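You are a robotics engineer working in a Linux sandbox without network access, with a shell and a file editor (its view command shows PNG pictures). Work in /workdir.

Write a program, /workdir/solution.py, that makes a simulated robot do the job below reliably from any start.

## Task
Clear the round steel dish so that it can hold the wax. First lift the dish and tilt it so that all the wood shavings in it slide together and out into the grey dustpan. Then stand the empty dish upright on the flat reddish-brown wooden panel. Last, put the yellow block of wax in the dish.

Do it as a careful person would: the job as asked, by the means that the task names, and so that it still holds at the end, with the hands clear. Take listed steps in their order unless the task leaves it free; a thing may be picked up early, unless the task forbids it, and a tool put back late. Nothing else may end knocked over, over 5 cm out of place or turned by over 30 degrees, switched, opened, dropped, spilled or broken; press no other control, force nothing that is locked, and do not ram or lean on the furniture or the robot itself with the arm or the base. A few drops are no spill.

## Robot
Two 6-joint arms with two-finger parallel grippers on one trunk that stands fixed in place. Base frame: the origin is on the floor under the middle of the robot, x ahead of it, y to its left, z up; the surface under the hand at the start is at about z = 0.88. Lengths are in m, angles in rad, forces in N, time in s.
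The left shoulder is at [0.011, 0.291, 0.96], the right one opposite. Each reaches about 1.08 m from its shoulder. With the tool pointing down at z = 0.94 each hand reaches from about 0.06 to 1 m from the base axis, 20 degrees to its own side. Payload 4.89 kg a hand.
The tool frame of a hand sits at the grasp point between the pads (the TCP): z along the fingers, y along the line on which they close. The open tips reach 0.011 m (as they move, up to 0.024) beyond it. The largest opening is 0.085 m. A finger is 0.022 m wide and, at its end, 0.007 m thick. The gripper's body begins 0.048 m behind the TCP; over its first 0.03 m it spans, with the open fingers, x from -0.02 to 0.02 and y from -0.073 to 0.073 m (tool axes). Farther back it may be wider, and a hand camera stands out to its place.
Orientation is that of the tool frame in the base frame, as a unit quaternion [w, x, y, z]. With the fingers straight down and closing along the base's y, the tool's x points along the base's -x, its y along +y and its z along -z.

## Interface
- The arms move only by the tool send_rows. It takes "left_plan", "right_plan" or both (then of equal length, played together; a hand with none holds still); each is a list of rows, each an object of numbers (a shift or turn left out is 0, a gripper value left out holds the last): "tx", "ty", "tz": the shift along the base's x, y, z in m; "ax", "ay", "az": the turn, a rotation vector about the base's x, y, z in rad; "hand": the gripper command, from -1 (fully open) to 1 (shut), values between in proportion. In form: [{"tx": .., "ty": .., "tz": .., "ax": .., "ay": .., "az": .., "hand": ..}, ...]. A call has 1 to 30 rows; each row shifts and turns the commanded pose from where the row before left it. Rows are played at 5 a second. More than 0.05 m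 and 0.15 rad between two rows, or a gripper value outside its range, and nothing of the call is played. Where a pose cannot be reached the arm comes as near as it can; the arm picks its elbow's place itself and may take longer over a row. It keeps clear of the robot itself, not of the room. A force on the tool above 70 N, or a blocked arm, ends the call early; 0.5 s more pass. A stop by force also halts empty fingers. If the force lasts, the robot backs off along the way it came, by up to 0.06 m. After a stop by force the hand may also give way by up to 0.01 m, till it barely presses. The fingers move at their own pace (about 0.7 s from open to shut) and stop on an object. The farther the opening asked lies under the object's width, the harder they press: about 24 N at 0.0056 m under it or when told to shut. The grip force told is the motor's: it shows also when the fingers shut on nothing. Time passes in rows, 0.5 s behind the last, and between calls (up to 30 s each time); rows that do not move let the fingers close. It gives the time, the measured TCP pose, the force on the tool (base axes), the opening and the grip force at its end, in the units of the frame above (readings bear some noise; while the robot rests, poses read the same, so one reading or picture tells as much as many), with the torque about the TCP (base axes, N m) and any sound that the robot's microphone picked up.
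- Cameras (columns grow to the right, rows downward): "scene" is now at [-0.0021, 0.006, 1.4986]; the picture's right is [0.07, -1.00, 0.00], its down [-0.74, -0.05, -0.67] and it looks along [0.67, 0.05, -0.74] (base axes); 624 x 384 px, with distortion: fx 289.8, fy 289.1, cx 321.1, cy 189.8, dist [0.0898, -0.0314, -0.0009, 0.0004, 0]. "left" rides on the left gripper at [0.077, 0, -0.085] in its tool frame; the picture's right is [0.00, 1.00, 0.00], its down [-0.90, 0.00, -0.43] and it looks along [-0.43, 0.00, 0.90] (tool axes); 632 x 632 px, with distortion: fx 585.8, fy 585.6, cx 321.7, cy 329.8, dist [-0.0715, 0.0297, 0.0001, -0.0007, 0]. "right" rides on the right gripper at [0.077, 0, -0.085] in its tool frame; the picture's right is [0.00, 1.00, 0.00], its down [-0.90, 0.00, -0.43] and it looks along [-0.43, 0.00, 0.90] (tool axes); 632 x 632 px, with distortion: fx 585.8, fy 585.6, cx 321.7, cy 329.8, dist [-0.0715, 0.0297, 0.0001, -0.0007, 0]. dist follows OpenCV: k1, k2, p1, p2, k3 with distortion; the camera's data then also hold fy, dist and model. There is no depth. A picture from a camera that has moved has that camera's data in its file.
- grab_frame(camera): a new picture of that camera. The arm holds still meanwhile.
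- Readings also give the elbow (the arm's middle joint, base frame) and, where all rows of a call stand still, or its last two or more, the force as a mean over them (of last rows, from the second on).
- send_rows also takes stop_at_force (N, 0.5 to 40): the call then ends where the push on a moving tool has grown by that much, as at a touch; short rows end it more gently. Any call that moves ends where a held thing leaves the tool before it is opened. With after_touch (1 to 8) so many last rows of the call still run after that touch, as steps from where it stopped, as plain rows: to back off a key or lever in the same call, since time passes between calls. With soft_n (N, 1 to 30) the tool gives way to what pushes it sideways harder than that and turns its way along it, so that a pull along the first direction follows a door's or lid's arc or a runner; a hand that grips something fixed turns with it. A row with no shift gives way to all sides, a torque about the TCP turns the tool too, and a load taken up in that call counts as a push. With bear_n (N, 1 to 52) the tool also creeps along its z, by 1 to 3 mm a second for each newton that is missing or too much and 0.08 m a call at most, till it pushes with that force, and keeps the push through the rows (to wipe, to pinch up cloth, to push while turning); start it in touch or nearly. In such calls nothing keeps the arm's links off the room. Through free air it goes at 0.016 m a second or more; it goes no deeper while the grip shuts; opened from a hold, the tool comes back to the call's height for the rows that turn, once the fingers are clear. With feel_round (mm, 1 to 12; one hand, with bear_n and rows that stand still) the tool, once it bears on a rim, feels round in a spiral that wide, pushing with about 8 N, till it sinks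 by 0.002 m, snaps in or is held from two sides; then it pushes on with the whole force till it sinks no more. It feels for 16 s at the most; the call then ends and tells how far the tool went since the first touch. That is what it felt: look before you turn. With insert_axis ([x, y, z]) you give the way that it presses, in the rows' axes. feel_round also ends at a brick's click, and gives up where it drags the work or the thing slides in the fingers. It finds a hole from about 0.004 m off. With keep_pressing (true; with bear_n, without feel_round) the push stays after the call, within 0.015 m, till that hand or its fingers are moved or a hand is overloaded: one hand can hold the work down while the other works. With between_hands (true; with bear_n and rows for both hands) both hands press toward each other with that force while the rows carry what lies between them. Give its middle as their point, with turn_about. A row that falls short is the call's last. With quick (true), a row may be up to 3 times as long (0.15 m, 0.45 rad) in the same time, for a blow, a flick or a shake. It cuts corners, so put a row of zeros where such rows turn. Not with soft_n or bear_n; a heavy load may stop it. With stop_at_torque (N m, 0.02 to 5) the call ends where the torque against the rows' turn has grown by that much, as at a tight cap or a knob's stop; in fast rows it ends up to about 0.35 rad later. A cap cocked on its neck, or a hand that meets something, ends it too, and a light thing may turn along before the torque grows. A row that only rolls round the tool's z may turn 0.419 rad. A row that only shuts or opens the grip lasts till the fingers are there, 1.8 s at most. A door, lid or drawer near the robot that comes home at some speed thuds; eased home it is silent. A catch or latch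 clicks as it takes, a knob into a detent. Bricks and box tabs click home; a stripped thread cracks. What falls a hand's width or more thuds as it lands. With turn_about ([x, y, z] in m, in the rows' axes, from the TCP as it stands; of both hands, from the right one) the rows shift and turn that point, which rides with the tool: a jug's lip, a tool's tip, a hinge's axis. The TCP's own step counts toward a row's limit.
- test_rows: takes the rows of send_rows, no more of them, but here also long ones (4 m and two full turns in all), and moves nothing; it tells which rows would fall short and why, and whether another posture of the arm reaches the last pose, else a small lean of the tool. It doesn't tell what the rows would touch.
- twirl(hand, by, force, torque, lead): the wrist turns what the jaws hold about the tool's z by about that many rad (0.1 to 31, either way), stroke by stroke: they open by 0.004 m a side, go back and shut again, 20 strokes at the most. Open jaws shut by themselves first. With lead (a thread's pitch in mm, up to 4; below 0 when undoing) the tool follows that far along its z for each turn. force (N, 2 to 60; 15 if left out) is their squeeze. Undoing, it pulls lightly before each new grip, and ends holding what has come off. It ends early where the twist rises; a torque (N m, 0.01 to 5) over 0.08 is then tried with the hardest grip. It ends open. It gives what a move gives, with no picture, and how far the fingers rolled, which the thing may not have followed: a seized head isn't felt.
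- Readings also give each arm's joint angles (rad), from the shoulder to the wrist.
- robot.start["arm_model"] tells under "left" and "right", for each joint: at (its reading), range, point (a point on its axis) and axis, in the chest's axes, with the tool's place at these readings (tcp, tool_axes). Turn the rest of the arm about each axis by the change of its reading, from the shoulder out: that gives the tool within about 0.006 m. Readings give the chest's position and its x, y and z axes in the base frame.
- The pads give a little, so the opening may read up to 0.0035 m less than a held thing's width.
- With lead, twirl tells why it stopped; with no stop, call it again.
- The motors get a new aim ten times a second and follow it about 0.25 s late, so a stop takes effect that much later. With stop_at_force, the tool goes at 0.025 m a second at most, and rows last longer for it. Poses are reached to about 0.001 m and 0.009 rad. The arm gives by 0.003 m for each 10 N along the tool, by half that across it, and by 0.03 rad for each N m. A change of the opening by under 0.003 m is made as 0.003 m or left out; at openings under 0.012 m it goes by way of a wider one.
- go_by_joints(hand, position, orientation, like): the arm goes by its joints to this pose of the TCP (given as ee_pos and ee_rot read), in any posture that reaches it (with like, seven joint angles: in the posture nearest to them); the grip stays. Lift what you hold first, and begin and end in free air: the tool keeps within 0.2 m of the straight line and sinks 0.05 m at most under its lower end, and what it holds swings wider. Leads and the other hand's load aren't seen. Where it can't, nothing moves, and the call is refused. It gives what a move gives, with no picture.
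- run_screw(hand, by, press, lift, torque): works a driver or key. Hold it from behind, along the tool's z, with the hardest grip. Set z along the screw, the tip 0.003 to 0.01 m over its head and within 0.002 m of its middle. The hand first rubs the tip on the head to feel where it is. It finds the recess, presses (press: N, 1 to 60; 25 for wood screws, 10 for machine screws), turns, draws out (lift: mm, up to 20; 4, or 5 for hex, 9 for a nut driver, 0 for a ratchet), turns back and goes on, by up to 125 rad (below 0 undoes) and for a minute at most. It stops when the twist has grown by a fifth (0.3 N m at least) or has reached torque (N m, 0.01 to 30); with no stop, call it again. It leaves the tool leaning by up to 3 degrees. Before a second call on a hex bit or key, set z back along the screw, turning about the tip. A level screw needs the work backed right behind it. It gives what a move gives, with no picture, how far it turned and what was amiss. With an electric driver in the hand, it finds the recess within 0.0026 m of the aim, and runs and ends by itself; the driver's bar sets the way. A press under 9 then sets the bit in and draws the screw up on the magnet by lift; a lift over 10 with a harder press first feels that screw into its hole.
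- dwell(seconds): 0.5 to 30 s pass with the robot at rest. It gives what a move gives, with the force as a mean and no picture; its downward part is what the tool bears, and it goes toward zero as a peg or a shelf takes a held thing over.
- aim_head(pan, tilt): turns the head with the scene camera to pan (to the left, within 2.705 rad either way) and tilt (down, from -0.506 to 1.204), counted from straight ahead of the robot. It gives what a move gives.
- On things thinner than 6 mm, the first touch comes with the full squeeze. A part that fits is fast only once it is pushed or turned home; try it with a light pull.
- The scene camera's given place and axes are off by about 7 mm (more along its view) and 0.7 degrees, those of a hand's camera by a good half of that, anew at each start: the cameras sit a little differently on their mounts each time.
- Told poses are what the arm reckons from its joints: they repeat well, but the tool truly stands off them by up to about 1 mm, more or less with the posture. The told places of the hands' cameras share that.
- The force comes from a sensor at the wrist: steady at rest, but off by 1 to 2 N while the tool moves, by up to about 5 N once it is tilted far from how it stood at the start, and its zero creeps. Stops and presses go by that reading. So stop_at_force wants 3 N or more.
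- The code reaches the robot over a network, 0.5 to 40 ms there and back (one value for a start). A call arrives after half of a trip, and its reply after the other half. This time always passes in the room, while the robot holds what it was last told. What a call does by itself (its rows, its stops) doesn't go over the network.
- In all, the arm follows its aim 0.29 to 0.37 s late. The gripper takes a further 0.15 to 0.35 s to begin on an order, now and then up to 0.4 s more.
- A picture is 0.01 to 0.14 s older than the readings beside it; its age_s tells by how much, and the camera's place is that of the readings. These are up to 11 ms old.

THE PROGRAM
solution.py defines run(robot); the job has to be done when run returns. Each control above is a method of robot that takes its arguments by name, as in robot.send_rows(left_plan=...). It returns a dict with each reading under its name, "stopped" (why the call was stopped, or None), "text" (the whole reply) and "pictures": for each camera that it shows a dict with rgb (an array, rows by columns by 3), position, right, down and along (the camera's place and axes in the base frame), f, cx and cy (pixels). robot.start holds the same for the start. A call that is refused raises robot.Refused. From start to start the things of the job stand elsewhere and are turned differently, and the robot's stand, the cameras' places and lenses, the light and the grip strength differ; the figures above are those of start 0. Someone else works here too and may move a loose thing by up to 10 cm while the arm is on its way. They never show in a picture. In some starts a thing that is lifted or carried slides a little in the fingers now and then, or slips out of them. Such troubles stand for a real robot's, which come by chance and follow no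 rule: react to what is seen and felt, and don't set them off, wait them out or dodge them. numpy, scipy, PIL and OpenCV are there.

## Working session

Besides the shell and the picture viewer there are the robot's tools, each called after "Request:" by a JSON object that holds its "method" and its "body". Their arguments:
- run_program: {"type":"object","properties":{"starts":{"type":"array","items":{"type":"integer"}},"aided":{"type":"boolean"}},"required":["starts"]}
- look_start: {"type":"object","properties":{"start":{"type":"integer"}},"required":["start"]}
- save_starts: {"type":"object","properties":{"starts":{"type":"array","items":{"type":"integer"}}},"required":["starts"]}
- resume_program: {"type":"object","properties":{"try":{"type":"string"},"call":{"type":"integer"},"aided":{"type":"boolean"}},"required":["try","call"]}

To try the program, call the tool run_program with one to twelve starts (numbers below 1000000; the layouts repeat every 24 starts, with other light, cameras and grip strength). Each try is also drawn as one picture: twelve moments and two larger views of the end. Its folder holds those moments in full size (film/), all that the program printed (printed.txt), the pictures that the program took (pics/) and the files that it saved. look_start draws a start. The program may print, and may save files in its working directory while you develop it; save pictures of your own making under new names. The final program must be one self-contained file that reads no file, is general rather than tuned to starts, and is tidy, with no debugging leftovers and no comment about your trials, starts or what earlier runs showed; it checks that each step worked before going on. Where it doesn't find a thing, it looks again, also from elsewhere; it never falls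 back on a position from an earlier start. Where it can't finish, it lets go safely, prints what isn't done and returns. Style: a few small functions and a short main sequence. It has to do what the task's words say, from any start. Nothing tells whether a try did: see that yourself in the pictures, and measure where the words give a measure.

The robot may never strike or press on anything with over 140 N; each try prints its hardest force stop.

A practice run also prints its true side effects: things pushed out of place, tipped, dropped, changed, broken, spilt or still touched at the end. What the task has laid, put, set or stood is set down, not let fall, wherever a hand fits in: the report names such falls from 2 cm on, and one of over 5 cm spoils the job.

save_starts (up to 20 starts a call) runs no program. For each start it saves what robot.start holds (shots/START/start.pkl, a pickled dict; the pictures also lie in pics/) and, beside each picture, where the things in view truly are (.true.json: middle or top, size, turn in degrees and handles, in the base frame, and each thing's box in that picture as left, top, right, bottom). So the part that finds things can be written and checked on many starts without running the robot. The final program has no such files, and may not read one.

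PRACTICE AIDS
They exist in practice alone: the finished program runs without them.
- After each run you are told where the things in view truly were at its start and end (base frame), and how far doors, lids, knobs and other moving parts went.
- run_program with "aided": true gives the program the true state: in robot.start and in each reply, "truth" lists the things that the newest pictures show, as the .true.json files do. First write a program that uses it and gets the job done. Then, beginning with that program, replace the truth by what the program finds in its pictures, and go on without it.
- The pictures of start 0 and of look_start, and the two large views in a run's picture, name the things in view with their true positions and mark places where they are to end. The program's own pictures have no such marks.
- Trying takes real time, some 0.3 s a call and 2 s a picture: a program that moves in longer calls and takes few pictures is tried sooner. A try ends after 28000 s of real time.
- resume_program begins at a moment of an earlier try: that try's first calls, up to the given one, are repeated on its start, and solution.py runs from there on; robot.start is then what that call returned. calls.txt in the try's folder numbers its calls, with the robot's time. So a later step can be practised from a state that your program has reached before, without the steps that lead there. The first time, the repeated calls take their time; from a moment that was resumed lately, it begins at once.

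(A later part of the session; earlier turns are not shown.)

View /workdir/runs/018_start32/film.png

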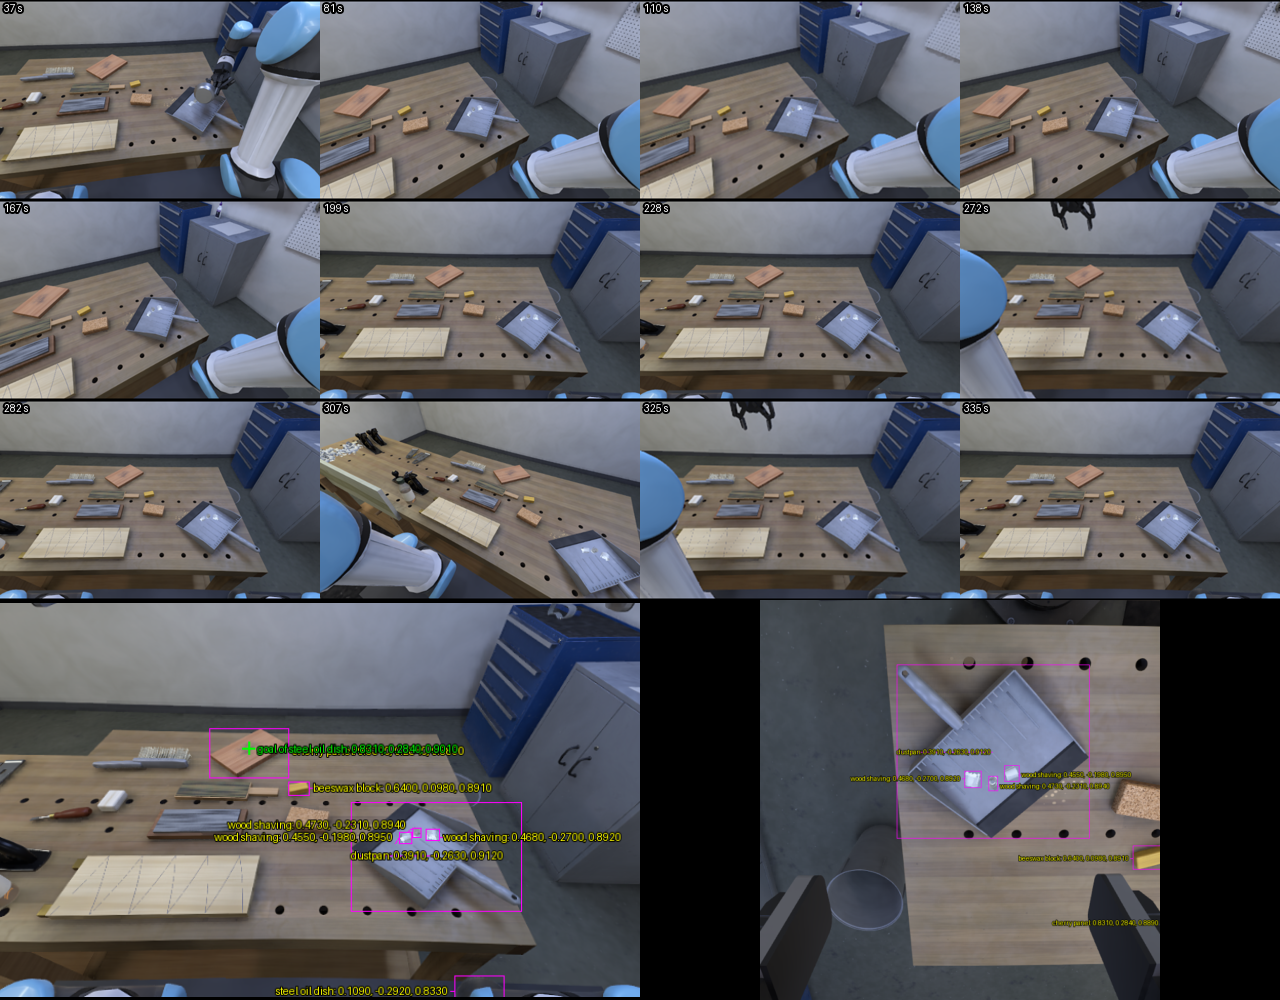

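```bash
cd /workdir && cat mk.sh && cat p1_base.py p2_see.py
```

```text
cat p1_base.py p2_see.py p3_move.py p4_job.py > final.py
if [ "$1" = dev ]; then cat final.py dev.py > solution.py; else cp final.py solution.py; fi
python -c "import solution" && rm -f log.txt && wc -l final.py
"""Pour the shavings into the dustpan, stand the dish on the panel, put the wax in the dish."""
from collections import namedtuple
from contextlib import suppress
from itertools import product

import cv2
import numpy as np
from scipy.spatial.transform import Rotation

BENCH = 0.88
PANEL = (0.15, 0.22, 0.018)
WAX = (0.06, 0.032, 0.022)
RIM_RADIUS, RIM_HEIGHT, WALL_SLOPE, DISH_FLOOR = 0.0495, 0.040, 0.28, 0.007
UPPER_ARM, FOREARM = 0.425, 0.392
LIFT = 0.085                   # carried things pass over all that lies on the bench
HOVER = 0.12                   # from this far back the hand's camera overlooks a grip
FINGERTIP = 0.023              # reach of nearly shut fingers beyond the TCP
CLEAN = 0.04                   # less litter than this is an empty dish
TRIES = 10
SIDES = {"right": 1, "left": -1}
YAWS = np.radians(np.arange(-180, 180, 5))


class Failed(Exception):
    """A step did not work."""


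def require(condition, problem):
    if not condition:
        raise Failed(problem)


# ---------------------------------------------------------------- geometry

def pose(place=(0, 0, 0), turn=(0, 0, 0)):
    matrix = np.eye(4)
    matrix[:3, :3] = Rotation.from_rotvec(turn).as_matrix()
    matrix[:3, 3] = place
    return matrix


def spins(yaws):
    return np.array([pose(turn=[0, 0, yaw]) for yaw in yaws])


def raised(tool, height):
    return pose([0, 0, height]) @ tool


def backed(tool, distance):
    return tool @ pose([0, 0, -distance])


def carried(frame, points):
    return np.asarray(points) @ frame[:3, :3].T + frame[:3, 3]


def gap(start, end):
    """Shift and rotation vector from one pose to another."""
    return end[:3, 3] - start[:3, 3], Rotation.from_matrix(end[:3, :3] @ start[:3, :3].T).as_rotvec()


def apart(one, other):
    return np.linalg.norm(one[:2, 3] - other[:2, 3])


def dot(one, other):
    return (one * other).sum(axis=-1)


def box(length, width, height, x=0.0, z=0.0):
    return np.array([[x + i * length / 2, j * width / 2, z + k * height]
                     for i in (-1, 1) for j in (-1, 1) for k in (0, 1)])


DOWN = pose(turn=[0, np.pi, 0])


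def posture(side, tools):
    """Elbow-up posture of an arm for tool poses; the left arm mirrors the right one."""
    mirror, shoulder = np.array([1, SIDES[side], 1]), np.array([0.06, -0.42, 0.96])
    x, z = tools[..., :3, 0] * mirror, tools[..., :3, 2] * mirror
    centre = tools[..., :3, 3] * mirror - 0.242 * z - shoulder
    offset = np.arcsin(np.minimum(0.134 / np.hypot(centre[..., 0], centre[..., 1]), 1))
    pan = np.arctan2(centre[..., 1], centre[..., 0]) - offset
    across = np.stack([-np.sin(pan), np.cos(pan), 0 * pan], -1)
    link = np.cross(z, across)
    bend = np.linalg.norm(link, axis=-1)
    link = link / bend[..., None]
    wrist = centre - 0.1 * link
    span = wrist - 0.134 * across
    stretch = np.linalg.norm(span, axis=-1, keepdims=True)
    part = 0.5 + (UPPER_ARM ** 2 - FOREARM ** 2) / (2 * stretch ** 2)
    elbow = part * span + np.sqrt(np.maximum((UPPER_ARM / stretch) ** 2 - part ** 2, 0)) * np.cross(span, across)
    forearm, gripper = (span - elbow) / FOREARM, centre + 0.142 * z - span - 0.007 * across
    tuck = gripper - np.minimum(dot(gripper, forearm), 0)[..., None] * forearm
    joints = [0.138 * across, elbow + 0.138 * across, elbow + 0.007 * across, span + 0.007 * across, wrist, centre]
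    return dict(pan=pan, stretch=stretch[..., 0], out=np.cross(span, across)[..., 2], up=span[..., 2], bend=bend,
                roll=np.arctan2(dot(x, np.cross(link, z)), -dot(x, link)), tuck=np.linalg.norm(tuck, axis=-1),
                joints=[(joint + shoulder) * mirror for joint in joints])


def margin(side, tools):
    """Room left to the arm's reach, the bench, the robot itself, the wrist's singularity and its stop."""
    arm = posture(side, np.asarray(tools))
    ahead = np.minimum(arm["joints"][4][..., 0], arm["joints"][5][..., 0])
    return np.min([0.810 - arm["stretch"], arm["up"] - 0.08, 0.5 * (arm["out"] - 0.12), 0.5 * (ahead - 0.1),
                   0.15 * (arm["pan"] + 0.3), 2 * (arm["tuck"] - 0.127), 0.15 * (arm["bend"] - 0.4),
                   0.1 * (2.85 - abs(arm["roll"]))], axis=0)


# ---------------------------------------------------------------- seeing

WALL_TOPS = box(0.054, 0.243, 0, x=-0.053, z=0.058)
TRAY = np.vstack([WALL_TOPS, box(0, 0.243, 0, x=0.136, z=0.004)])
INSIDE = np.vstack([WALL_TOPS, box(0, 0.243, 0.015, x=0.092, z=0.003)])
HANDLE = box(0.125, 0.024, 0.015, x=-0.143, z=0.045)
LIP = box(0.044, 0.243, 0.003, x=0.114)
RIM = np.array([[RIM_RADIUS * np.cos(yaw), RIM_RADIUS * np.sin(yaw), RIM_HEIGHT] for yaw in YAWS])

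# height: of the level view that it is matched in; turns: that look different; border: width that has to differ;
# sure: score that nothing else reaches; faint: least score when partly hidden; upsets: steps of tilt, turn and
# height if it may have fallen; cues: the convex parts that show in each
Model = namedtuple("Model", "height turns border sure faint upsets cues")
MODELS = {
    "dustpan": Model(0.01, 2 * np.pi, 0.02, 0.45, 0.005, None,
                     {"grey": [TRAY, HANDLE], "pale": [INSIDE, HANDLE], "dark": [LIP]}),
    "panel": Model(PANEL[2], np.pi, 0.015, 0.5, 0.06, None, {"red": [box(*PANEL)]}),
    "dish": Model(RIM_HEIGHT, 0.0, 0.008, 0.6, 0.08, [0.2, 0.2, 0, 0.01], {"edge": [RIM]}),
    "wax": Model(0.015, np.pi, 0.008, 0.55, 0.1, [0, 0, 0.1, 0.012], {"yellow": [box(*WAX)]}),
}


def ramp(values, low, high):
    return np.clip((values - low) / (high - low), 0, 1)


def grid(middle, half, cell):
    """Points of a level square, with rows along x and columns along y, and how far each is from the middle."""
    x, y = np.mgrid[-round(half / cell):round(half / cell) + 1, -round(half / cell):round(half / cell) + 1] * cell
    return middle + np.dstack([x, y, 0 * x]), np.hypot(x, y)


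def slopes(image):
    return [cv2.Sobel(image, -1, *axis) / 8 for axis in ((0, 1), (1, 0))]


class View:
    """A picture, read as colours at points in space; balls (x, y, z, radius) hide what is behind them."""

    def __init__(self, picture, balls=(), wood=0.0, shift=0.0):
        self.picture, self.balls, self.wood = picture, np.asarray(balls), wood
        self.eye = np.asarray(picture["position"]) + shift
        red, green, blue = np.moveaxis(np.log(cv2.GaussianBlur(np.float32(picture["rgb"]), (0, 0), 0.8) + 4), -1, 0)
        self.colours = np.dstack([red - green, green - blue, green])

    def colours_at(self, points):
        """Redness, yellowness and brightness against the bench's wood, and which of the points are in sight."""
        camera, rays = self.picture, points - self.eye
        depth = np.maximum(rays @ camera["along"], 1e-3)
        x, y = rays @ camera["right"] / depth, rays @ camera["down"] / depth
        k1, k2, p1, p2, k3 = camera["dist"]
        r2 = x * x + y * y
        scale = 1 + k1 * r2 + k2 * r2 ** 2 + k3 * r2 ** 3
        u = camera["f"] * (x * scale + 2 * p1 * x * y + p2 * (r2 + 2 * x * x)) + camera["cx"]
        v = camera["fy"] * (y * scale + p1 * (r2 + 2 * y * y) + 2 * p2 * x * y) + camera["cy"]
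        rows, columns = self.colours.shape[:2]
        seen = (r2 < 2) & (u > 1) & (u < columns - 2) & (v > 1) & (v < rows - 2)
        rays = np.float32(rays / np.linalg.norm(rays, axis=-1, keepdims=True))
        for ball in self.balls:
            centre = ball[:3] - self.eye
            if centre @ centre > 2 * ball[3] ** 2:      # not the camera's own housing
                seen &= rays @ np.float32(centre) < np.sqrt(centre @ centre - ball[3] ** 2)
        colours = cv2.remap(self.colours, np.float32(u), np.float32(v), cv2.INTER_LINEAR,
                            borderMode=cv2.BORDER_REPLICATE)
        return np.float32(colours - self.wood), seen

    def to_plane(self, points, z):
        """Where the rays through points meet a level plane."""
        return self.eye[:2] + (points[..., :2] - self.eye[:2]) * (self.eye[2] - z) / (self.eye[2] - points[..., 2:])

    def pixel_size(self, point):
        return np.linalg.norm(self.eye - point) / self.picture["f"]

    def wood_colour(self):
        colours, seen = self.colours_at(grid([0.6, 0, BENCH], 0.35, 0.005)[0])
        warmth = colours[..., 0] + colours[..., 1]
        return np.median(colours[seen & (warmth > np.percentile(warmth[seen], 80) - 0.2)], axis=0)


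def cue_maps(cue, colours, seen, sharpness):
    """Evidence for a cue as channels between -1 and 1; 0 where nothing is seen."""
    red, yellow, bright = np.moveaxis(colours, -1, 0)
    if cue == "edge":
        x, y = slopes(colours * np.float32([3, 3, 1]))
        xx, yy, xy = (x * x).sum(-1), (y * y).sum(-1), (x * y).sum(-1)
        maps = np.dstack([xx - yy, 2 * xy]) / (xx + yy + (0.04 * sharpness) ** 2)[..., None]
    else:
        grey, lit = ramp(-red - 0.4 * yellow, 0.1, 0.22), ramp(bright, -1.1, -0.7)
        maps = 2 * {"grey": grey, "pale": grey * ramp(bright, -0.5, -0.2), "dark": grey * ramp(-bright, 0.1, 0.5),
                    "red": lit * ramp(red, 0.04, 0.1) * ramp(-yellow, -0.3, -0.2),
                    "yellow": lit * ramp(yellow, 0.14, 0.3)}[cue][..., None] - 1
    return np.float32(maps * seen[..., None])


def template(cue, outlines, border):
    """What a cue's maps show of convex outlines (in cells, round the middle); a perfect match gives 1."""
    half = int(np.abs(np.vstack(outlines)).max() + border) + 2
    fine = np.zeros((8 * half + 4,) * 2, np.uint8)
    for outline in outlines:
        cv2.fillConvexPoly(fine, cv2.convexHull(np.int32(np.round((outline[:, ::-1] + half) * 4 + 1.5))), 1)
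    inside = cv2.resize(np.float32(fine), None, fx=0.25, fy=0.25, interpolation=cv2.INTER_AREA)
    if cue == "edge":
        x, y = slopes(inside)
        return np.dstack([x * x - y * y, 2 * x * y]) / (x * x + y * y).sum()
    around = cv2.dilate(inside, cv2.getStructuringElement(cv2.MORPH_ELLIPSE, (2 * round(border) + 1,) * 2)) - inside
    return (inside / inside.sum() - around / around.sum())[..., None] / 2


def correlate(image, weights):
    return cv2.filter2D(np.float32(image), -1, weights, borderType=cv2.BORDER_CONSTANT)


def match(model, view, guess, reach, cell, changes, doubt):
    """Score and frame of the best fit within reach of a guess, changed by one of the poses.

    What is in sight and agrees scores up to 1; doubt is taken off for all that is in sight.
    """
    size = max(np.linalg.norm(part[:, :2], axis=1).max() for parts in model.cues.values() for part in parts)
    middle = carried(guess, [0, 0, model.height])
    points, away = grid(middle, reach + size + 0.03, cell)
    colours, seen = view.colours_at(points)
    scores = np.zeros((len(changes), *seen.shape), np.float32)
    for cue, parts in model.cues.items():
        maps = cue_maps(cue, colours, seen, min(1, cell / view.pixel_size(middle)))
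        for score, frame in zip(scores, guess @ changes):
            outlines = [(view.to_plane(carried(frame, part), middle[2]) - middle[:2]) / cell for part in parts]
            weights = template(cue, outlines, model.border / cell) / len(model.cues)
            score += sum(correlate(maps[..., channel], weights[..., channel]) for channel in range(maps.shape[2]))
            score -= doubt * correlate(seen, np.linalg.norm(weights, axis=2))
    best = np.unravel_index(np.argmax(np.where(away <= reach, scores - 0.03 * away / reach, -9)), scores.shape)
    return scores[best], pose(points[best[1:]] - middle) @ guess @ changes[best[0]]


def descend(model, view, frame, reach, steps, doubt):
    """Fit from coarse to fine, with steps of tilt, turn and height."""
    counts = np.array(list(product(*[range(-2, 3) if step else [0] for step in steps])))
    for scale in (1, 0.5, 0.25):
        changes = np.array([pose([0, 0, model.height + rise], turn) @ pose([0, 0, -model.height])
                            for *turn, rise in scale * counts * steps])
        changes = changes[(frame @ changes)[:, 2, 3] > min(frame[2, 3], BENCH) - 0.001]
        score, frame = match(model, view, frame, reach, scale * model.border / 2, changes, doubt)
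        reach = scale * model.border
    return score, frame


def refine(name, view, guess, reach, doubt=0.5):
    """Score and frame of a thing near a guess; it is taken to be tilted or raised only if that fits clearly better."""
    model = MODELS[name]
    plain = descend(model, view, guess, reach, [0, 0, 0.1 * bool(model.turns), 0], doubt)
    if not model.upsets or view.pixel_size(guess[:3, 3]) > 0.002:
        return plain
    free = descend(model, view, guess, reach, model.upsets, doubt)
    return free if free[0] > plain[0] + 0.1 else plain


def locate(name, view, guess, reach):
    """Score and frame of a thing anywhere within reach and turned in any way."""
    model = MODELS[name]
    if model.turns:
        guess = match(model, view, guess, reach, model.border / 2, spins(YAWS[YAWS < model.turns - np.pi][::2]), 0)[1]
    return refine(name, view, guess, 2 * model.border if model.turns else reach, 0)


def litter(view, dish):
    """Share of the dish's floor in sight that shows sharp edges: shavings have them, bare steel has none."""
    points, away = grid(carried(dish, [0, 0, DISH_FLOOR]), 0.03, 0.0005)
    colours, seen = view.colours_at(points)
    mouth = carried(dish, [0, 0, RIM_HEIGHT])
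    seen &= (away < 0.026) & (np.linalg.norm(view.to_plane(points, mouth[2]) - mouth[:2], axis=-1) < 0.042)
    edges = np.hypot(*slopes(cv2.GaussianBlur(colours[..., 2], (0, 0), 1))) > 0.025
    return (edges & seen).sum() / max(seen.sum(), 1)


def free_spot(view):
    """The widest patch of bare bench where both hands reach."""
    points, away = grid([0.58, 0, BENCH], 0.3, 0.004)
    colours, seen = view.colours_at(points)
    bare = seen & (abs(colours) < [0.05, 0.1, 0.25]).all(axis=-1)
    room = 0.004 * cv2.distanceTransform(cv2.medianBlur(np.uint8(bare), 7), cv2.DIST_L2, 5)
    return pose(points[np.unravel_index(np.argmax(np.where(away < 0.2, room - 0.05 * away, -1)), room.shape)])


def camera_shift(view, tool, width):
    """How far a hand's camera sits from its told place, in tool axes, by the dark outline of the open fingertips."""
    marks = np.array([[x, 0, 0.011, 0, -1, 0] for x in np.linspace(-0.005, 0.006, 6)]      # point, way out
                     + [[-0.011, 0, z, 0, -1, 0] for z in np.linspace(-0.008, 0.004, 6)]
                     + [[0.0097, y, 0.0097, 1, 0, 0] for y in (0.001, 0.002, 0.004, 0.006)]) + [0, width / 2, 0, 0, 0, 0]
    points, ways = np.hsplit(np.vstack([marks, marks * [1, -1, 1, 1, -1, 1]]), 2)
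    shift = np.zeros(3)
    for step in (0.001, 0.0003):
        shifts = shift + step * np.mgrid[-12:13, -12:13, -12:13].reshape(3, -1).T
        outside, inside = [view.colours_at(carried(tool, points + out * ways - shifts[:, None]))[0][..., 2]
                           for out in (step, -step)]
        shift = shifts[np.argmax(np.tanh((outside - inside) / 0.3).sum(axis=1))]
    return shift


def arm_balls(side, tool, width):
    """Balls (x, y, z, radius) that cover an arm and its fingers."""
    joints = posture(side, tool)["joints"]
    links = [*zip(joints, joints[1:], (0.09, 0.09, 0.065, 0.065, 0.065)),
             (*carried(tool, [[0, 0, -0.27], [0, 0, -0.1]]), 0.05),
             (*carried(tool, [[0.05, 0, -0.1], [0.077, 0, -0.09]]), 0.03)]
    for sign in (-1, 1):
        tip, root, knuckle = carried(tool, [[0, sign * (width / 2 + out), z]
                                            for out, z in ((0.006, 0.016), (0.007, -0.012), (0.03, -0.05))])
        links += [(tip, root, 0.013), (root, knuckle, 0.016)]
    return [[*point, radius] for start, end, radius in links
            for point in np.linspace(start, end, int(1.5 * np.linalg.norm(end - start) / radius) + 2)]
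```

```bash
cd /workdir && cat p3_move.py
```

```text
# ---------------------------------------------------------------- grips and paths

def pinch(lean, flip):
    """Tool pose on the dish's wall, in a frame of the dish whose x is the way it pours."""
    wall = pose([0.002 - RIM_RADIUS, 0, RIM_HEIGHT], [0, -WALL_SLOPE, 0]) @ pose([0, 0, -0.01])
    tool = wall @ pose(turn=[0, 0, flip * np.pi / 2]) @ pose(turn=[0, lean, 0]) @ backed(DOWN, FINGERTIP - 0.01)
    return pose(turn=[0, 0, -np.arctan2(tool[1, 2], tool[0, 2])]) @ tool


def clasp(lean):
    """Tool pose across the wax's width, with the fingertips just clear of the ground."""
    return pose([0, 0, 0.004 + 0.011 * abs(np.sin(lean))], [0, lean, 0]) @ backed(DOWN, FINGERTIP)


# tool poses in the thing's frame, opening to go round it, least and most width when held, and balls that cover it
Grasp = namedtuple("Grasp", "grips opening widths balls")
GRASPS = {
    "dish": Grasp([pinch(lean, flip) for lean in (0, 0.25, 0.45, 0.6) for flip in (1, -1)],
                  0.02, (0.001, 0.009), [[0, 0, 0.025, 0.055]]),
    "wax": Grasp([clasp(lean) for lean in (0, -0.2, 0.2, -0.4, 0.4, -0.55, 0.55)],
                 0.052, (0.015, 0.038), [[x, 0, 0.01, 0.024] for x in (-0.018, 0, 0.018)]),
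}
# turns and shifts about each thing that serve as well
LEEWAY = {"dish": spins(YAWS), "wax": spins([0, np.pi]), "bench": spins(YAWS),
          "panel": np.vstack([pose([0, y, 0]) @ spins(YAWS) for y in (0, -0.04, 0.04)]),
          "dustpan": np.vstack([pose([0.012, y, 0]) @ spins(YAWS) for y in (0, -0.03, 0.03)])}
# balls (x, y, z, radius) that cover the fingertips, the knuckles, the camera and the wrist
HAND = np.array([[0, 0, 0.01, 0.017], [0, 0.04, -0.06, 0.022], [0, -0.04, -0.06, 0.022],
                 [0.077, 0, -0.085, 0.025], [0, 0, -0.27, 0.05]])
# the top edges of the dustpan's walls and handle
WALLS = np.vstack([np.linspace(start, end, 12) for start, end in (
    ([-0.075, -0.12, 0.06], [-0.075, 0.12, 0.06]), ([-0.075, 0, 0.06], [-0.2, 0, 0.06]),
    ([-0.05, -0.12, 0.06], [0.136, -0.12, 0.01]), ([-0.05, 0.12, 0.06], [0.136, 0.12, 0.01]))])
Plan = namedtuple("Plan", "cost room side grip frame")


def tipped(grip, tilt):
    """Tool pose that tips the dish over its lip, low over the dustpan but with the hand above its walls."""
    lip = np.interp(tilt, [0.4, 1.2], [LIFT + RIM_HEIGHT, 0.032])
    tool = pose([-0.02, 0, lip], [0, tilt, 0]) @ pose([-RIM_RADIUS, 0, -RIM_HEIGHT]) @ grip
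    return raised(tool, max(0, 0.072 - min(carried(tool, HAND[:, :3])[:, 2] - HAND[:, 3])))


def path_at(target, grip):
    """Tool poses, about the target's place, that pour a held thing into it or set it down there."""
    if target == "dustpan":
        return [tipped(grip, tilt) for tilt in np.linspace(0, 2.05, 15)]
    down = raised(grip, {"bench": 0, "panel": PANEL[2], "dish": DISH_FLOOR}[target])
    return [raised(down, LIFT - 0.01), down, backed(down, HOVER)]


def home(side):
    return pose([0.3, -0.286 * SIDES[side], 1.44]) @ DOWN


def clearance(tools, obstacles):
    """How far the hand stays from some points, for each path of tool poses."""
    centres = np.einsum("...ij,kj->...ki", tools[..., :3, :3], HAND[:, :3]) + tools[..., None, :3, 3]
    distances = np.linalg.norm(centres[..., None, :] - np.reshape(obstacles, (-1, 3)), axis=-1) - HAND[:, 3:]
    return distances.min(axis=(1, 2, 3), initial=1)


def best_turn(side, start, name, frame, path, obstacles=()):
    """Cost, room and frame of the easiest way to lay a path about a thing: in reach, upright and clear."""
    changes = LEEWAY[name]
    tools = frame @ changes[:, None] @ np.array(path)
    room = margin(side, tools).min(axis=1)
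    cost = (np.interp(room, [-1, 0, 0.015, 0.1], [4, 0.03, 0.002, 0])
            + 0.001 * abs(posture(side, tools[:, 0])["roll"] - posture(side, start)["roll"])
            + 0.006 * np.arccos(np.minimum(1, -tools[:, 0, 2, 2]))
            + 0.2 * abs(changes[:, 1, 3])
            + 0.4 * np.maximum(0, 0.03 - clearance(tools, obstacles)))
    if name == "dustpan":
        cost += 0.008 * changes[:, 0, 0]      # rather pour toward its back than toward its lip
    best = np.argmin(cost)
    return cost[best], room[best], frame @ changes[best]


def choose_grip(name, targets, places, obstacles):
    """The hand, grip and turned frame that reach a thing and then its targets most easily."""
    plans = []
    for side, grip in product(SIDES, GRASPS[name].grips):
        path = [grip, backed(grip, HOVER), raised(grip, LIFT)]
        legs = [best_turn(side, home(side), name, places[name], path, obstacles)]
        legs += [best_turn(side, home(side), target, places[target], path_at(target, grip)) for target in targets]
        costs, rooms, frames = zip(*legs)
        plans.append(Plan(sum(costs), min(rooms), side, grip, frames[0]))
    return min(plans, key=lambda plan: plan.cost)


def route(side, start, end, step):
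    """Poses straight from start to end that keep a load level and turn the way round that the wrist allows."""
    *_, z, w = Rotation.from_rotvec(gap(start, end)[1]).as_quat()
    short, routes = 2 * np.arctan(z / w), []
    for yaw in (short, short - np.copysign(2 * np.pi, short)):
        shift, swing = end[:3, 3] - start[:3, 3], gap(pose(turn=[0, 0, yaw]) @ start, end)[1]
        count = int(max(np.linalg.norm(shift) / step, (abs(yaw) + np.linalg.norm(swing)) / 0.12)) + 1
        routes.append([pose(start[:3, 3] + part * shift, part * swing) @ pose(turn=[0, 0, part * yaw])
                       @ pose(-start[:3, 3]) @ start for part in np.arange(1, count + 1) / count])
    return min(routes, key=lambda poses: (abs(posture(side, np.array(poses))["roll"]).max() > 3.0, len(poses)))


# ---------------------------------------------------------------- moving

Load = namedtuple("Load", "name grip origin")


class Hand:
    """One arm with its gripper and what that holds."""

    def __init__(self, robot, side):
        self.robot, self.side, self.load = robot, side, None
        self.read(robot.start)
        self.camera_shift = camera_shift(View(robot.start["pictures"][side]), self.pose, self.width)

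    def read(self, reply):
        w, x, y, z = reply[f"{self.side}_ee_rot"]
        self.pose = pose(reply[f"{self.side}_ee_pos"], Rotation.from_quat([x, y, z, w]).as_rotvec())
        self.width = reply[f"{self.side}_width"]

    def is_at(self, target, within=0.008):
        shift, turn = np.linalg.norm(gap(self.pose, target), axis=1)
        return shift < within and turn < 0.06

    def balls(self, sought):
        balls = arm_balls(self.side, self.pose, self.width)
        if self.load and self.load.name != sought:
            frame = self.pose @ np.linalg.inv(self.load.grip)
            balls += [[*carried(frame, ball[:3]), ball[3]] for ball in GRASPS[self.load.name].balls]
        return balls

    def send(self, rows, **options):
        """Play rows, and tell why they were stopped if they were."""
        for first in range(0, len(rows), 30):
            reply = self.robot.send_rows(**{f"{self.side}_plan": rows[first:first + 30]}, **options)
            self.read(reply)
            if self.load and self.width < GRASPS[self.load.name].widths[0]:
                name, self.load = self.load.name, None
                raise Failed(f"the {name} slipped out of the fingers")
            if reply["stopped"]:
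                return reply["stopped"]
        return None

    def open_to(self, width):
        self.send([{"hand": float(np.clip(1 - 2 * width / 0.085, -1, 1))}])

    def follow(self, targets, step=0.04, swing=0.125, **options):
        rows = []
        for start, end in zip([self.pose, *targets], targets):
            shift, turn = gap(start, end)
            count = int(max(np.linalg.norm(shift) / step, np.linalg.norm(turn) / swing)) + 1
            rows += [dict(zip(("tx", "ty", "tz", "ax", "ay", "az"), (np.r_[shift, turn] / count).tolist()))] * count
        return self.send(rows, **options)

    def move(self, targets, **pace):
        stopped = self.follow(targets, **pace)
        require(not stopped, f"the {self.side} hand was stopped: {stopped}")
        require(self.is_at(targets[-1]), f"the {self.side} hand fell short")

    def travel(self, target):
        self.move(route(self.side, self.pose, target, 0.03 if self.load else 0.039))

    def creep(self, targets):
        """Move gently; tells whether the hand got there without a touch."""
        self.follow(targets, step=0.005, stop_at_force=5)
        return self.is_at(targets[-1], 0.005)

    def set_down(self, target):
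        """Lower the load until it touches at about the right height, let go of it and draw back."""
        self.move([raised(target, 0.04)], step=0.015)
        touched = self.follow([raised(target, -0.01)], step=0.002, stop_at_force=3)
        require(touched and self.pose[2, 3] < target[2, 3] + 0.025, f"the {self.load.name} does not come to rest")
        self.let_go()

    def let_go(self):
        self.load = None
        self.open_to(self.width + 0.013)
        self.follow([backed(self.pose, 0.03), backed(self.pose, HOVER)], step=0.02)

    def put_back(self):
        """Set the load down where it came from, or failing that right below the hand."""
        with suppress(Failed):
            self.follow([raised(self.pose, 0.02)])
            self.travel(raised(self.load.origin, LIFT))
            self.set_down(self.load.origin)
        if self.load:
            with suppress(Failed):
                self.follow([raised(self.pose, BENCH - self.pose[2, 3])], step=0.004, stop_at_force=4)
            self.let_go()

    def park(self):
        """Go out of the way with an empty hand, high beside the head."""
        if self.load:
            self.put_back()
        if self.pose[2, 3] < BENCH + 0.09:
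            self.let_go()
        if not self.is_at(home(self.side)):
            self.follow(route(self.side, self.pose, home(self.side), 0.039))
        if not self.is_at(home(self.side)):
            with suppress(self.robot.Refused):
                self.read(self.robot.go_by_joints(hand=self.side, position=home(self.side)[:3, 3].tolist(),
                                                  orientation=[0, 0, 1, 0],
                                                  like=self.robot.start[f"{self.side}_joint angles"]))
```

```bash
cd /workdir && cat p4_job.py; echo ------; cat dev.py; echo -----; cat summ.py
```

```text
# ---------------------------------------------------------------- the job

class Workshop:
    """The robot at the bench, where it last saw each thing, and how far the job has come."""

    def __init__(self, robot):
        self.robot, self.places, self.bumps = robot, {}, []
        self.emptied = self.stood = False
        self.hands = {side: Hand(robot, side) for side in SIDES}
        self.wood = {camera: View(picture, self.balls()).wood_colour()
                     for camera, picture in robot.start["pictures"].items()}

    def balls(self, sought=None):
        return [ball for hand in self.hands.values() for ball in hand.balls(sought)]

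    def park(self):
        for hand in self.hands.values():
            hand.park()

    def view(self, camera, sought=None):
        picture, hand = self.robot.grab_frame(camera=camera)["pictures"][camera], self.hands.get(camera)
        shift = hand.pose[:3, :3] @ hand.camera_shift if hand else 0
        return View(picture, self.balls(sought), self.wood[camera], shift)

    def lookouts(self):
        """Views of the bench: from the head and the parked hands, from hands held out, from the turned head."""
        yield [self.view(camera) for camera in ("scene", *SIDES)]
        for side, hand in self.hands.items():
            hand.travel(pose([0.3, 0.1 * SIDES[side], -0.15]) @ home(side))
            view = self.view(side)
            hand.park()
            yield [view]
        for pan in (-0.5, 0.5, 0.0):
            self.robot.aim_head(pan=pan, tilt=0.8)
            yield [self.view("scene")]

    def on_panel(self, frame, inset=0.0):
        x, y, _ = carried(np.linalg.inv(self.places["panel"]), frame[:3, 3])
        return abs(x) < PANEL[0] / 2 - inset and abs(y) < PANEL[1] / 2 - inset

    def sight(self, name, view):
        """Score and frame of a thing anywhere on the bench or on the panel."""
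        score, frame = locate(name, view, pose([0.62, 0, BENCH]), 0.65)
        if name in GRASPS and "panel" in self.places and self.on_panel(frame):
            return locate(name, view, pose([*frame[:2, 3], BENCH + PANEL[2]]), 0.08)
        return score, frame

    def search(self, *names):
        """Park the hands and find those things whose place is not known, each from where it shows best."""
        self.park()
        lookouts = self.lookouts()
        while missing := [name for name in names if name not in self.places]:
            views = next(lookouts, None)
            require(views, f"the {missing[0]} is nowhere to be seen")
            for name in missing:
                score, frame = max((self.sight(name, view) for view in views), key=lambda fit: fit[0])
                if score > MODELS[name].sure:
                    self.places[name] = frame

    def confirm(self, name, view, reach):
        """Find a thing again in a hand's view, close to where it was thought to be, or else forget that place."""
        score, frame = refine(name, view, self.places.pop(name), reach)
        require(score > MODELS[name].faint, f"the {name} is not where it should be")
        self.places[name] = frame

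    def plan(self, name, *targets):
        return choose_grip(name, targets, self.places, [*carried(self.places["dustpan"], WALLS), *self.bumps])

    def hover(self, name, plan):
        """Bring the open hand over a thing and look at it from there."""
        hand, self.places[name] = self.hands[plan.side], plan.frame
        hand.open_to(GRASPS[name].opening)
        hand.travel(backed(plan.frame @ plan.grip, HOVER))
        self.confirm(name, self.view(hand.side), 0.06)
        return hand

    def approach(self, hand, name, tools):
        if not hand.creep(tools):
            self.bumps.append(carried(hand.pose, HAND[0, :3]))
            raise Failed(f"the fingers do not get round the {name}")

    def pick(self, name, plan):
        """Take hold of a thing, with a last look from close by, and lift it."""
        hand, (least, most) = self.hover(name, plan), GRASPS[name].widths
        self.approach(hand, name, [backed(self.places[name] @ plan.grip, 0.035)])
        self.confirm(name, self.view(hand.side), 0.025)
        tool = self.places.pop(name) @ plan.grip
        self.approach(hand, name, [backed(tool, 0.03), tool])
        hand.open_to(0)
        require(least < hand.width < most, f"the fingers missed the {name}")
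        hand.load = Load(name, plan.grip, hand.pose)
        hand.move([raised(hand.pose, LIFT)], step=0.012)
        return hand

    def carry(self, hand, target):
        """Bring the load over a target and look at that once more; gives the tool's path there."""
        path, before = path_at(target, hand.load.grip), self.places[target]
        aim = best_turn(hand.side, hand.pose, target, before, path)[2]
        hand.travel(aim @ path[0])
        if target in MODELS:
            self.confirm(target, self.view(hand.side), 0.11)
        return list(pose(gap(before, self.places[target])[0]) @ aim @ path)

    def pour(self, hand):
        """Tip the held dish over the dustpan and right it again; once more if it does not look empty."""
        path = self.carry(hand, "dustpan")
        for _ in range(2):
            hand.follow(path, swing=0.04)
            hand.send([{}] * 4)
            hand.move(path[-3::-2])
            view, held = self.view(hand.side, "dish"), np.linalg.inv(hand.load.grip)
            if min(litter(view, backed(hand.pose, -slid) @ held) for slid in (0, 0.005, 0.01, 0.015)) < CLEAN:
                self.emptied = True
                return

    def deliver(self, name, target, by=()):
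        """Set a thing down at its target, by way of the dustpan if asked; gives the hand's view of it there."""
        plan = self.plan(name, *by, target)
        if plan.room < 0.005:
            target, self.places["bench"] = "bench", free_spot(self.view("scene"))
            plan = self.plan(name, *by, target)
        hand = self.pick(name, plan)
        if by:
            self.pour(hand)
        tool = self.carry(hand, target)[1]
        hand.set_down(tool)
        require(target != "bench", f"the {name} has to change hands")
        self.places[name] = tool @ np.linalg.inv(plan.grip)
        return self.view(hand.side)

    def dish_stands(self):
        return self.on_panel(self.places["dish"], 0.03) and self.places["dish"][2, 2] > np.cos(0.15)

    def wax_in_dish(self, view):
        self.confirm("dish", view, 0.04)
        self.confirm("wax", view, 0.03)
        return apart(self.places["wax"], self.places["dish"]) < 0.04


def clear_dish(shop):
    shop.stood = False
    shop.search("dustpan", "panel", "dish")
    view = shop.deliver("dish", "panel", by=() if shop.emptied else ["dustpan"])
    shop.confirm("dish", view, 0.04)
    shop.emptied = litter(view, shop.places["dish"]) < CLEAN
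    require(shop.emptied, "shavings are left in the dish")
    shop.stood = shop.dish_stands()
    require(shop.stood, "the dish does not stand well on the panel")


def put_wax(shop):
    shop.search("wax")
    if apart(shop.places["wax"], shop.places["dish"]) < 0.12:
        if shop.wax_in_dish(shop.view(shop.hover("wax", shop.plan("wax")).side)):
            return
        shop.park()
    require(shop.wax_in_dish(shop.deliver("wax", "dish")), "the wax is not in the dish")


def run(robot):
    shop = Workshop(robot)
    for _ in range(TRIES):
        try:
            if not (shop.stood and "dish" in shop.places):
                clear_dish(shop)
            put_wax(shop)
            shop.park()
            print("Done: the shavings are poured out, and the dish stands on the panel with the wax in it.")
            return
        except (Failed, robot.Refused) as problem:
            print(f"Looking again: {problem}.")
    shop.park()
    steps = {"emptying the dish": shop.emptied, "standing it on the panel": shop.stood, "putting the wax in": False}
    print("Not done:", ", ".join(step for step, done in steps.items() if not done))
------


# ================================================================ DEV HARNESS
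import pickle as _pk, time as _time
_LOG = open('log.txt', 'w')
_TN = {'dustpan': 'dustpan', 'panel': 'cherry panel', 'dish': 'steel oil dish', 'wax': 'beeswax block'}
_T = {}; _REC = []; _N = [0]; _NOW = [0.0]; _SHAV = []
_print = print
def _log(*a): _print(*a, file=_LOG, flush=True)
def print(*a): _log('>>>', *a); _print(*a)
def _txy(n):
    t = _T[n]; y = np.radians(t['yaw'])
    return np.array(t['centre'][:2]) + (0.035 * np.array([np.cos(y), np.sin(y)]) if n == 'dustpan' else 0)
def _truth(rep):
    for t in rep.get('truth') or []:
        for n, tn in _TN.items():
            if t['name'] == tn:
                old = _T.get(n); _T[n] = t
                if old is None or np.abs(np.array(old['centre']) - t['centre']).max() > 0.0015 or abs(old['tilt'] - t['tilt']) > 1:
                    _log(f"        T {n} {t['centre']} yaw {t['yaw']} tilt {t['tilt']}")
    sh = [t['centre'] for t in rep.get('truth') or [] if t['name'] == 'wood shaving']
    if sh: _SHAV[:] = sh
class _Robot:
    def __init__(s, r): s._r = r; s.start = r.start; s.Refused = r.Refused; _truth(r.start)
    def __getattr__(s, name):
        f = getattr(s._r, name)
        def g(**k):
            rep = f(**k); _N[0] += 1
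            if name == 'send_rows':
                side = 'left' if 'left_plan' in k else 'right'; rows = k[side + '_plan']; _NOW[0] = rep['t']
                _log(f"{_N[0]:3d} t={rep['t']:.1f} {side[0]} n={len(rows)} {rep[side+'_ee_pos']} w={rep[side+'_width']} F={rep[side+'_force']}" + (f" hand={rows[0]['hand']:.2f}" if 'hand' in rows[0] else '') + (f" STOP {rep['stopped'][:70]}" if rep['stopped'] else '') + (' SOUND ' + rep['text'][rep['text'].find('ound'):][:80].replace('\n',' ') if 'ound' in rep['text'] else ''))
            else: _log(f'{_N[0]:3d}', name, k)
            _truth(rep)
            return rep
        return g
_view0 = Workshop.view
def _view(self, camera, sought=None):
    v = _view0(self, camera, sought); v.tag = (_N[0], camera); return v
Workshop.view = _view
_depth = [0]
def _wrap(f, kind):
    def g(*args):
        name, view, guess, *a = args
        _depth[0] += 1; score, p = f(*args); _depth[0] -= 1
        if _depth[0] == 0:
            e = f"err {np.round(1000*(carried(p,[0,0,0.02 if name=='dish' else 0])[:2]-_txy(name)))}" if name in _T else ''
            if name in _T and MODELS[name].turns:
                per = MODELS[name].turns; e += f" dyaw {np.degrees((np.arctan2(p[1,0],p[0,0])-np.radians(_T[name]['yaw'])+per/2)%per-per/2):.0f}"
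            _log(f"      {kind} {name} {view.tag} {np.round(p[:3,3],3)} tilt {np.degrees(np.arccos(min(1,p[2,2]))):.0f} score {score:.2f} moved {1000*apart(p,guess):.0f} {e}")
            _REC.append(dict(kind=kind, name=name, tag=view.tag, balls=view.balls, wood=view.wood, eye=view.eye, guess=guess, args=a, found=p, score=score, truth=dict(_T[name]) if name in _T else None))
        return score, p
    return g
locate = _wrap(locate, 'locate'); refine = _wrap(refine, 'refine')
_litter0 = litter
def litter(view, dish):
    r = _litter0(view, dish)
    rel = ''
    if 'dustpan' in _T:
        y = np.radians(_T['dustpan']['yaw']); M = np.array([[np.cos(y), np.sin(y)], [-np.sin(y), np.cos(y)]])
        rel = [(*np.round(M @ (np.array(c[:2]) - _txy('dustpan')), 3).tolist(), c[2]) for c in _SHAV]
    _log(f"      litter {view.tag} {r:.3f} shavings(pan) {rel}")
    if _AIM and _SHAV: _log('      SCATTER', [np.round(carried(np.linalg.inv(_AIM[0]), c)[:2], 3).tolist() for c in _SHAV]); _AIM[:] = []
    _REC.append(dict(kind='litter', name='dish', tag=view.tag, balls=view.balls, wood=view.wood, eye=view.eye, found=dish, score=r))
    return r
_choose0 = choose_grip
def choose_grip(name, targets, places, obstacles):
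    p = _choose0(name, targets, places, obstacles)
    _log(f"      GRIP {name} {p.side} lean {np.degrees(np.arccos(-p.grip[2,2])):.0f} room {p.room:+.3f} cam {p.grip[2,0]:+.2f} yaw {np.degrees(np.arctan2(p.frame[1,0],p.frame[0,0])):.0f} {targets}")
    return p
_carry0 = Workshop.carry
def _carry(self, hand, target):
    path = _carry0(self, hand, target)
    if target == 'dustpan':
        f = path[0] @ np.linalg.inv(path_at(target, hand.load.grip)[0]); _AIM[:] = [f]
        if 'dustpan' in _T:
            y = np.radians(_T['dustpan']['yaw']); M = np.array([[np.cos(y), np.sin(y)], [-np.sin(y), np.cos(y)]])
            d = M @ f[:2, 0]; _log(f"      AIM dir {np.degrees(np.arctan2(d[1], d[0])):.0f} at {np.round(M @ (f[:2, 3] - _txy('dustpan')), 3)}")
    return path
Workshop.carry = _carry
_AIM = []
_run0 = run
_EMPTIED = True
def _resumed(r):
    """Make a start-like state after resume_program."""
    for side in SIDES:
        h = Hand.__new__(Hand); h.robot, h.side, h.load = r, side, None; h.read(r.start); h.park(); h.open_to(0.085)
    pics = {}
    for c in ('scene', 'left', 'right'):
        rep = r.grab_frame(camera=c); pics[c] = rep['pictures'][c]
    r.start = dict(r.dwell(seconds=0.5), pictures=pics)
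    init = Workshop.__init__
    def init2(self, robot): init(self, robot); self.emptied = _EMPTIED
    Workshop.__init__ = init2
def run(robot):
    robot = _Robot(robot)
    if robot.start['t'] > 1: _resumed(robot)
    try: _run0(robot)
    finally: _pk.dump(_REC, open('rec.pkl', 'wb'))
-----
import sys,glob,re,pickle,numpy as np
for run in sorted(glob.glob(f'runs/{sys.argv[1]}_*'),key=lambda r:int(r.split('start')[1])):
    L=open(run+'/log.txt').read().split('\n'); out=[]
    for l in L:
        if '>>>' in l: out.append(l.strip()[4:60])
        if 'GRIP' in l: out.append(' '.join(l.split()[1:7]))
        if 'litter' in l: out.append('L'+l.split()[3])
        if 'STOP' in l and 'force on the tool changed' not in l: out.append(l.split()[0]+' '+l.split()[1]+' '+l[l.index('STOP')+32:][:30])
    sh=[l for l in L if 'litter' in l]
    print(run[5:],'|'.join(out)); print('      ',sh[-1].split('(pan)')[1] if sh else '')
```

```bash
cd /workdir && sh mk.sh dev
```

```text
701 final.py
```

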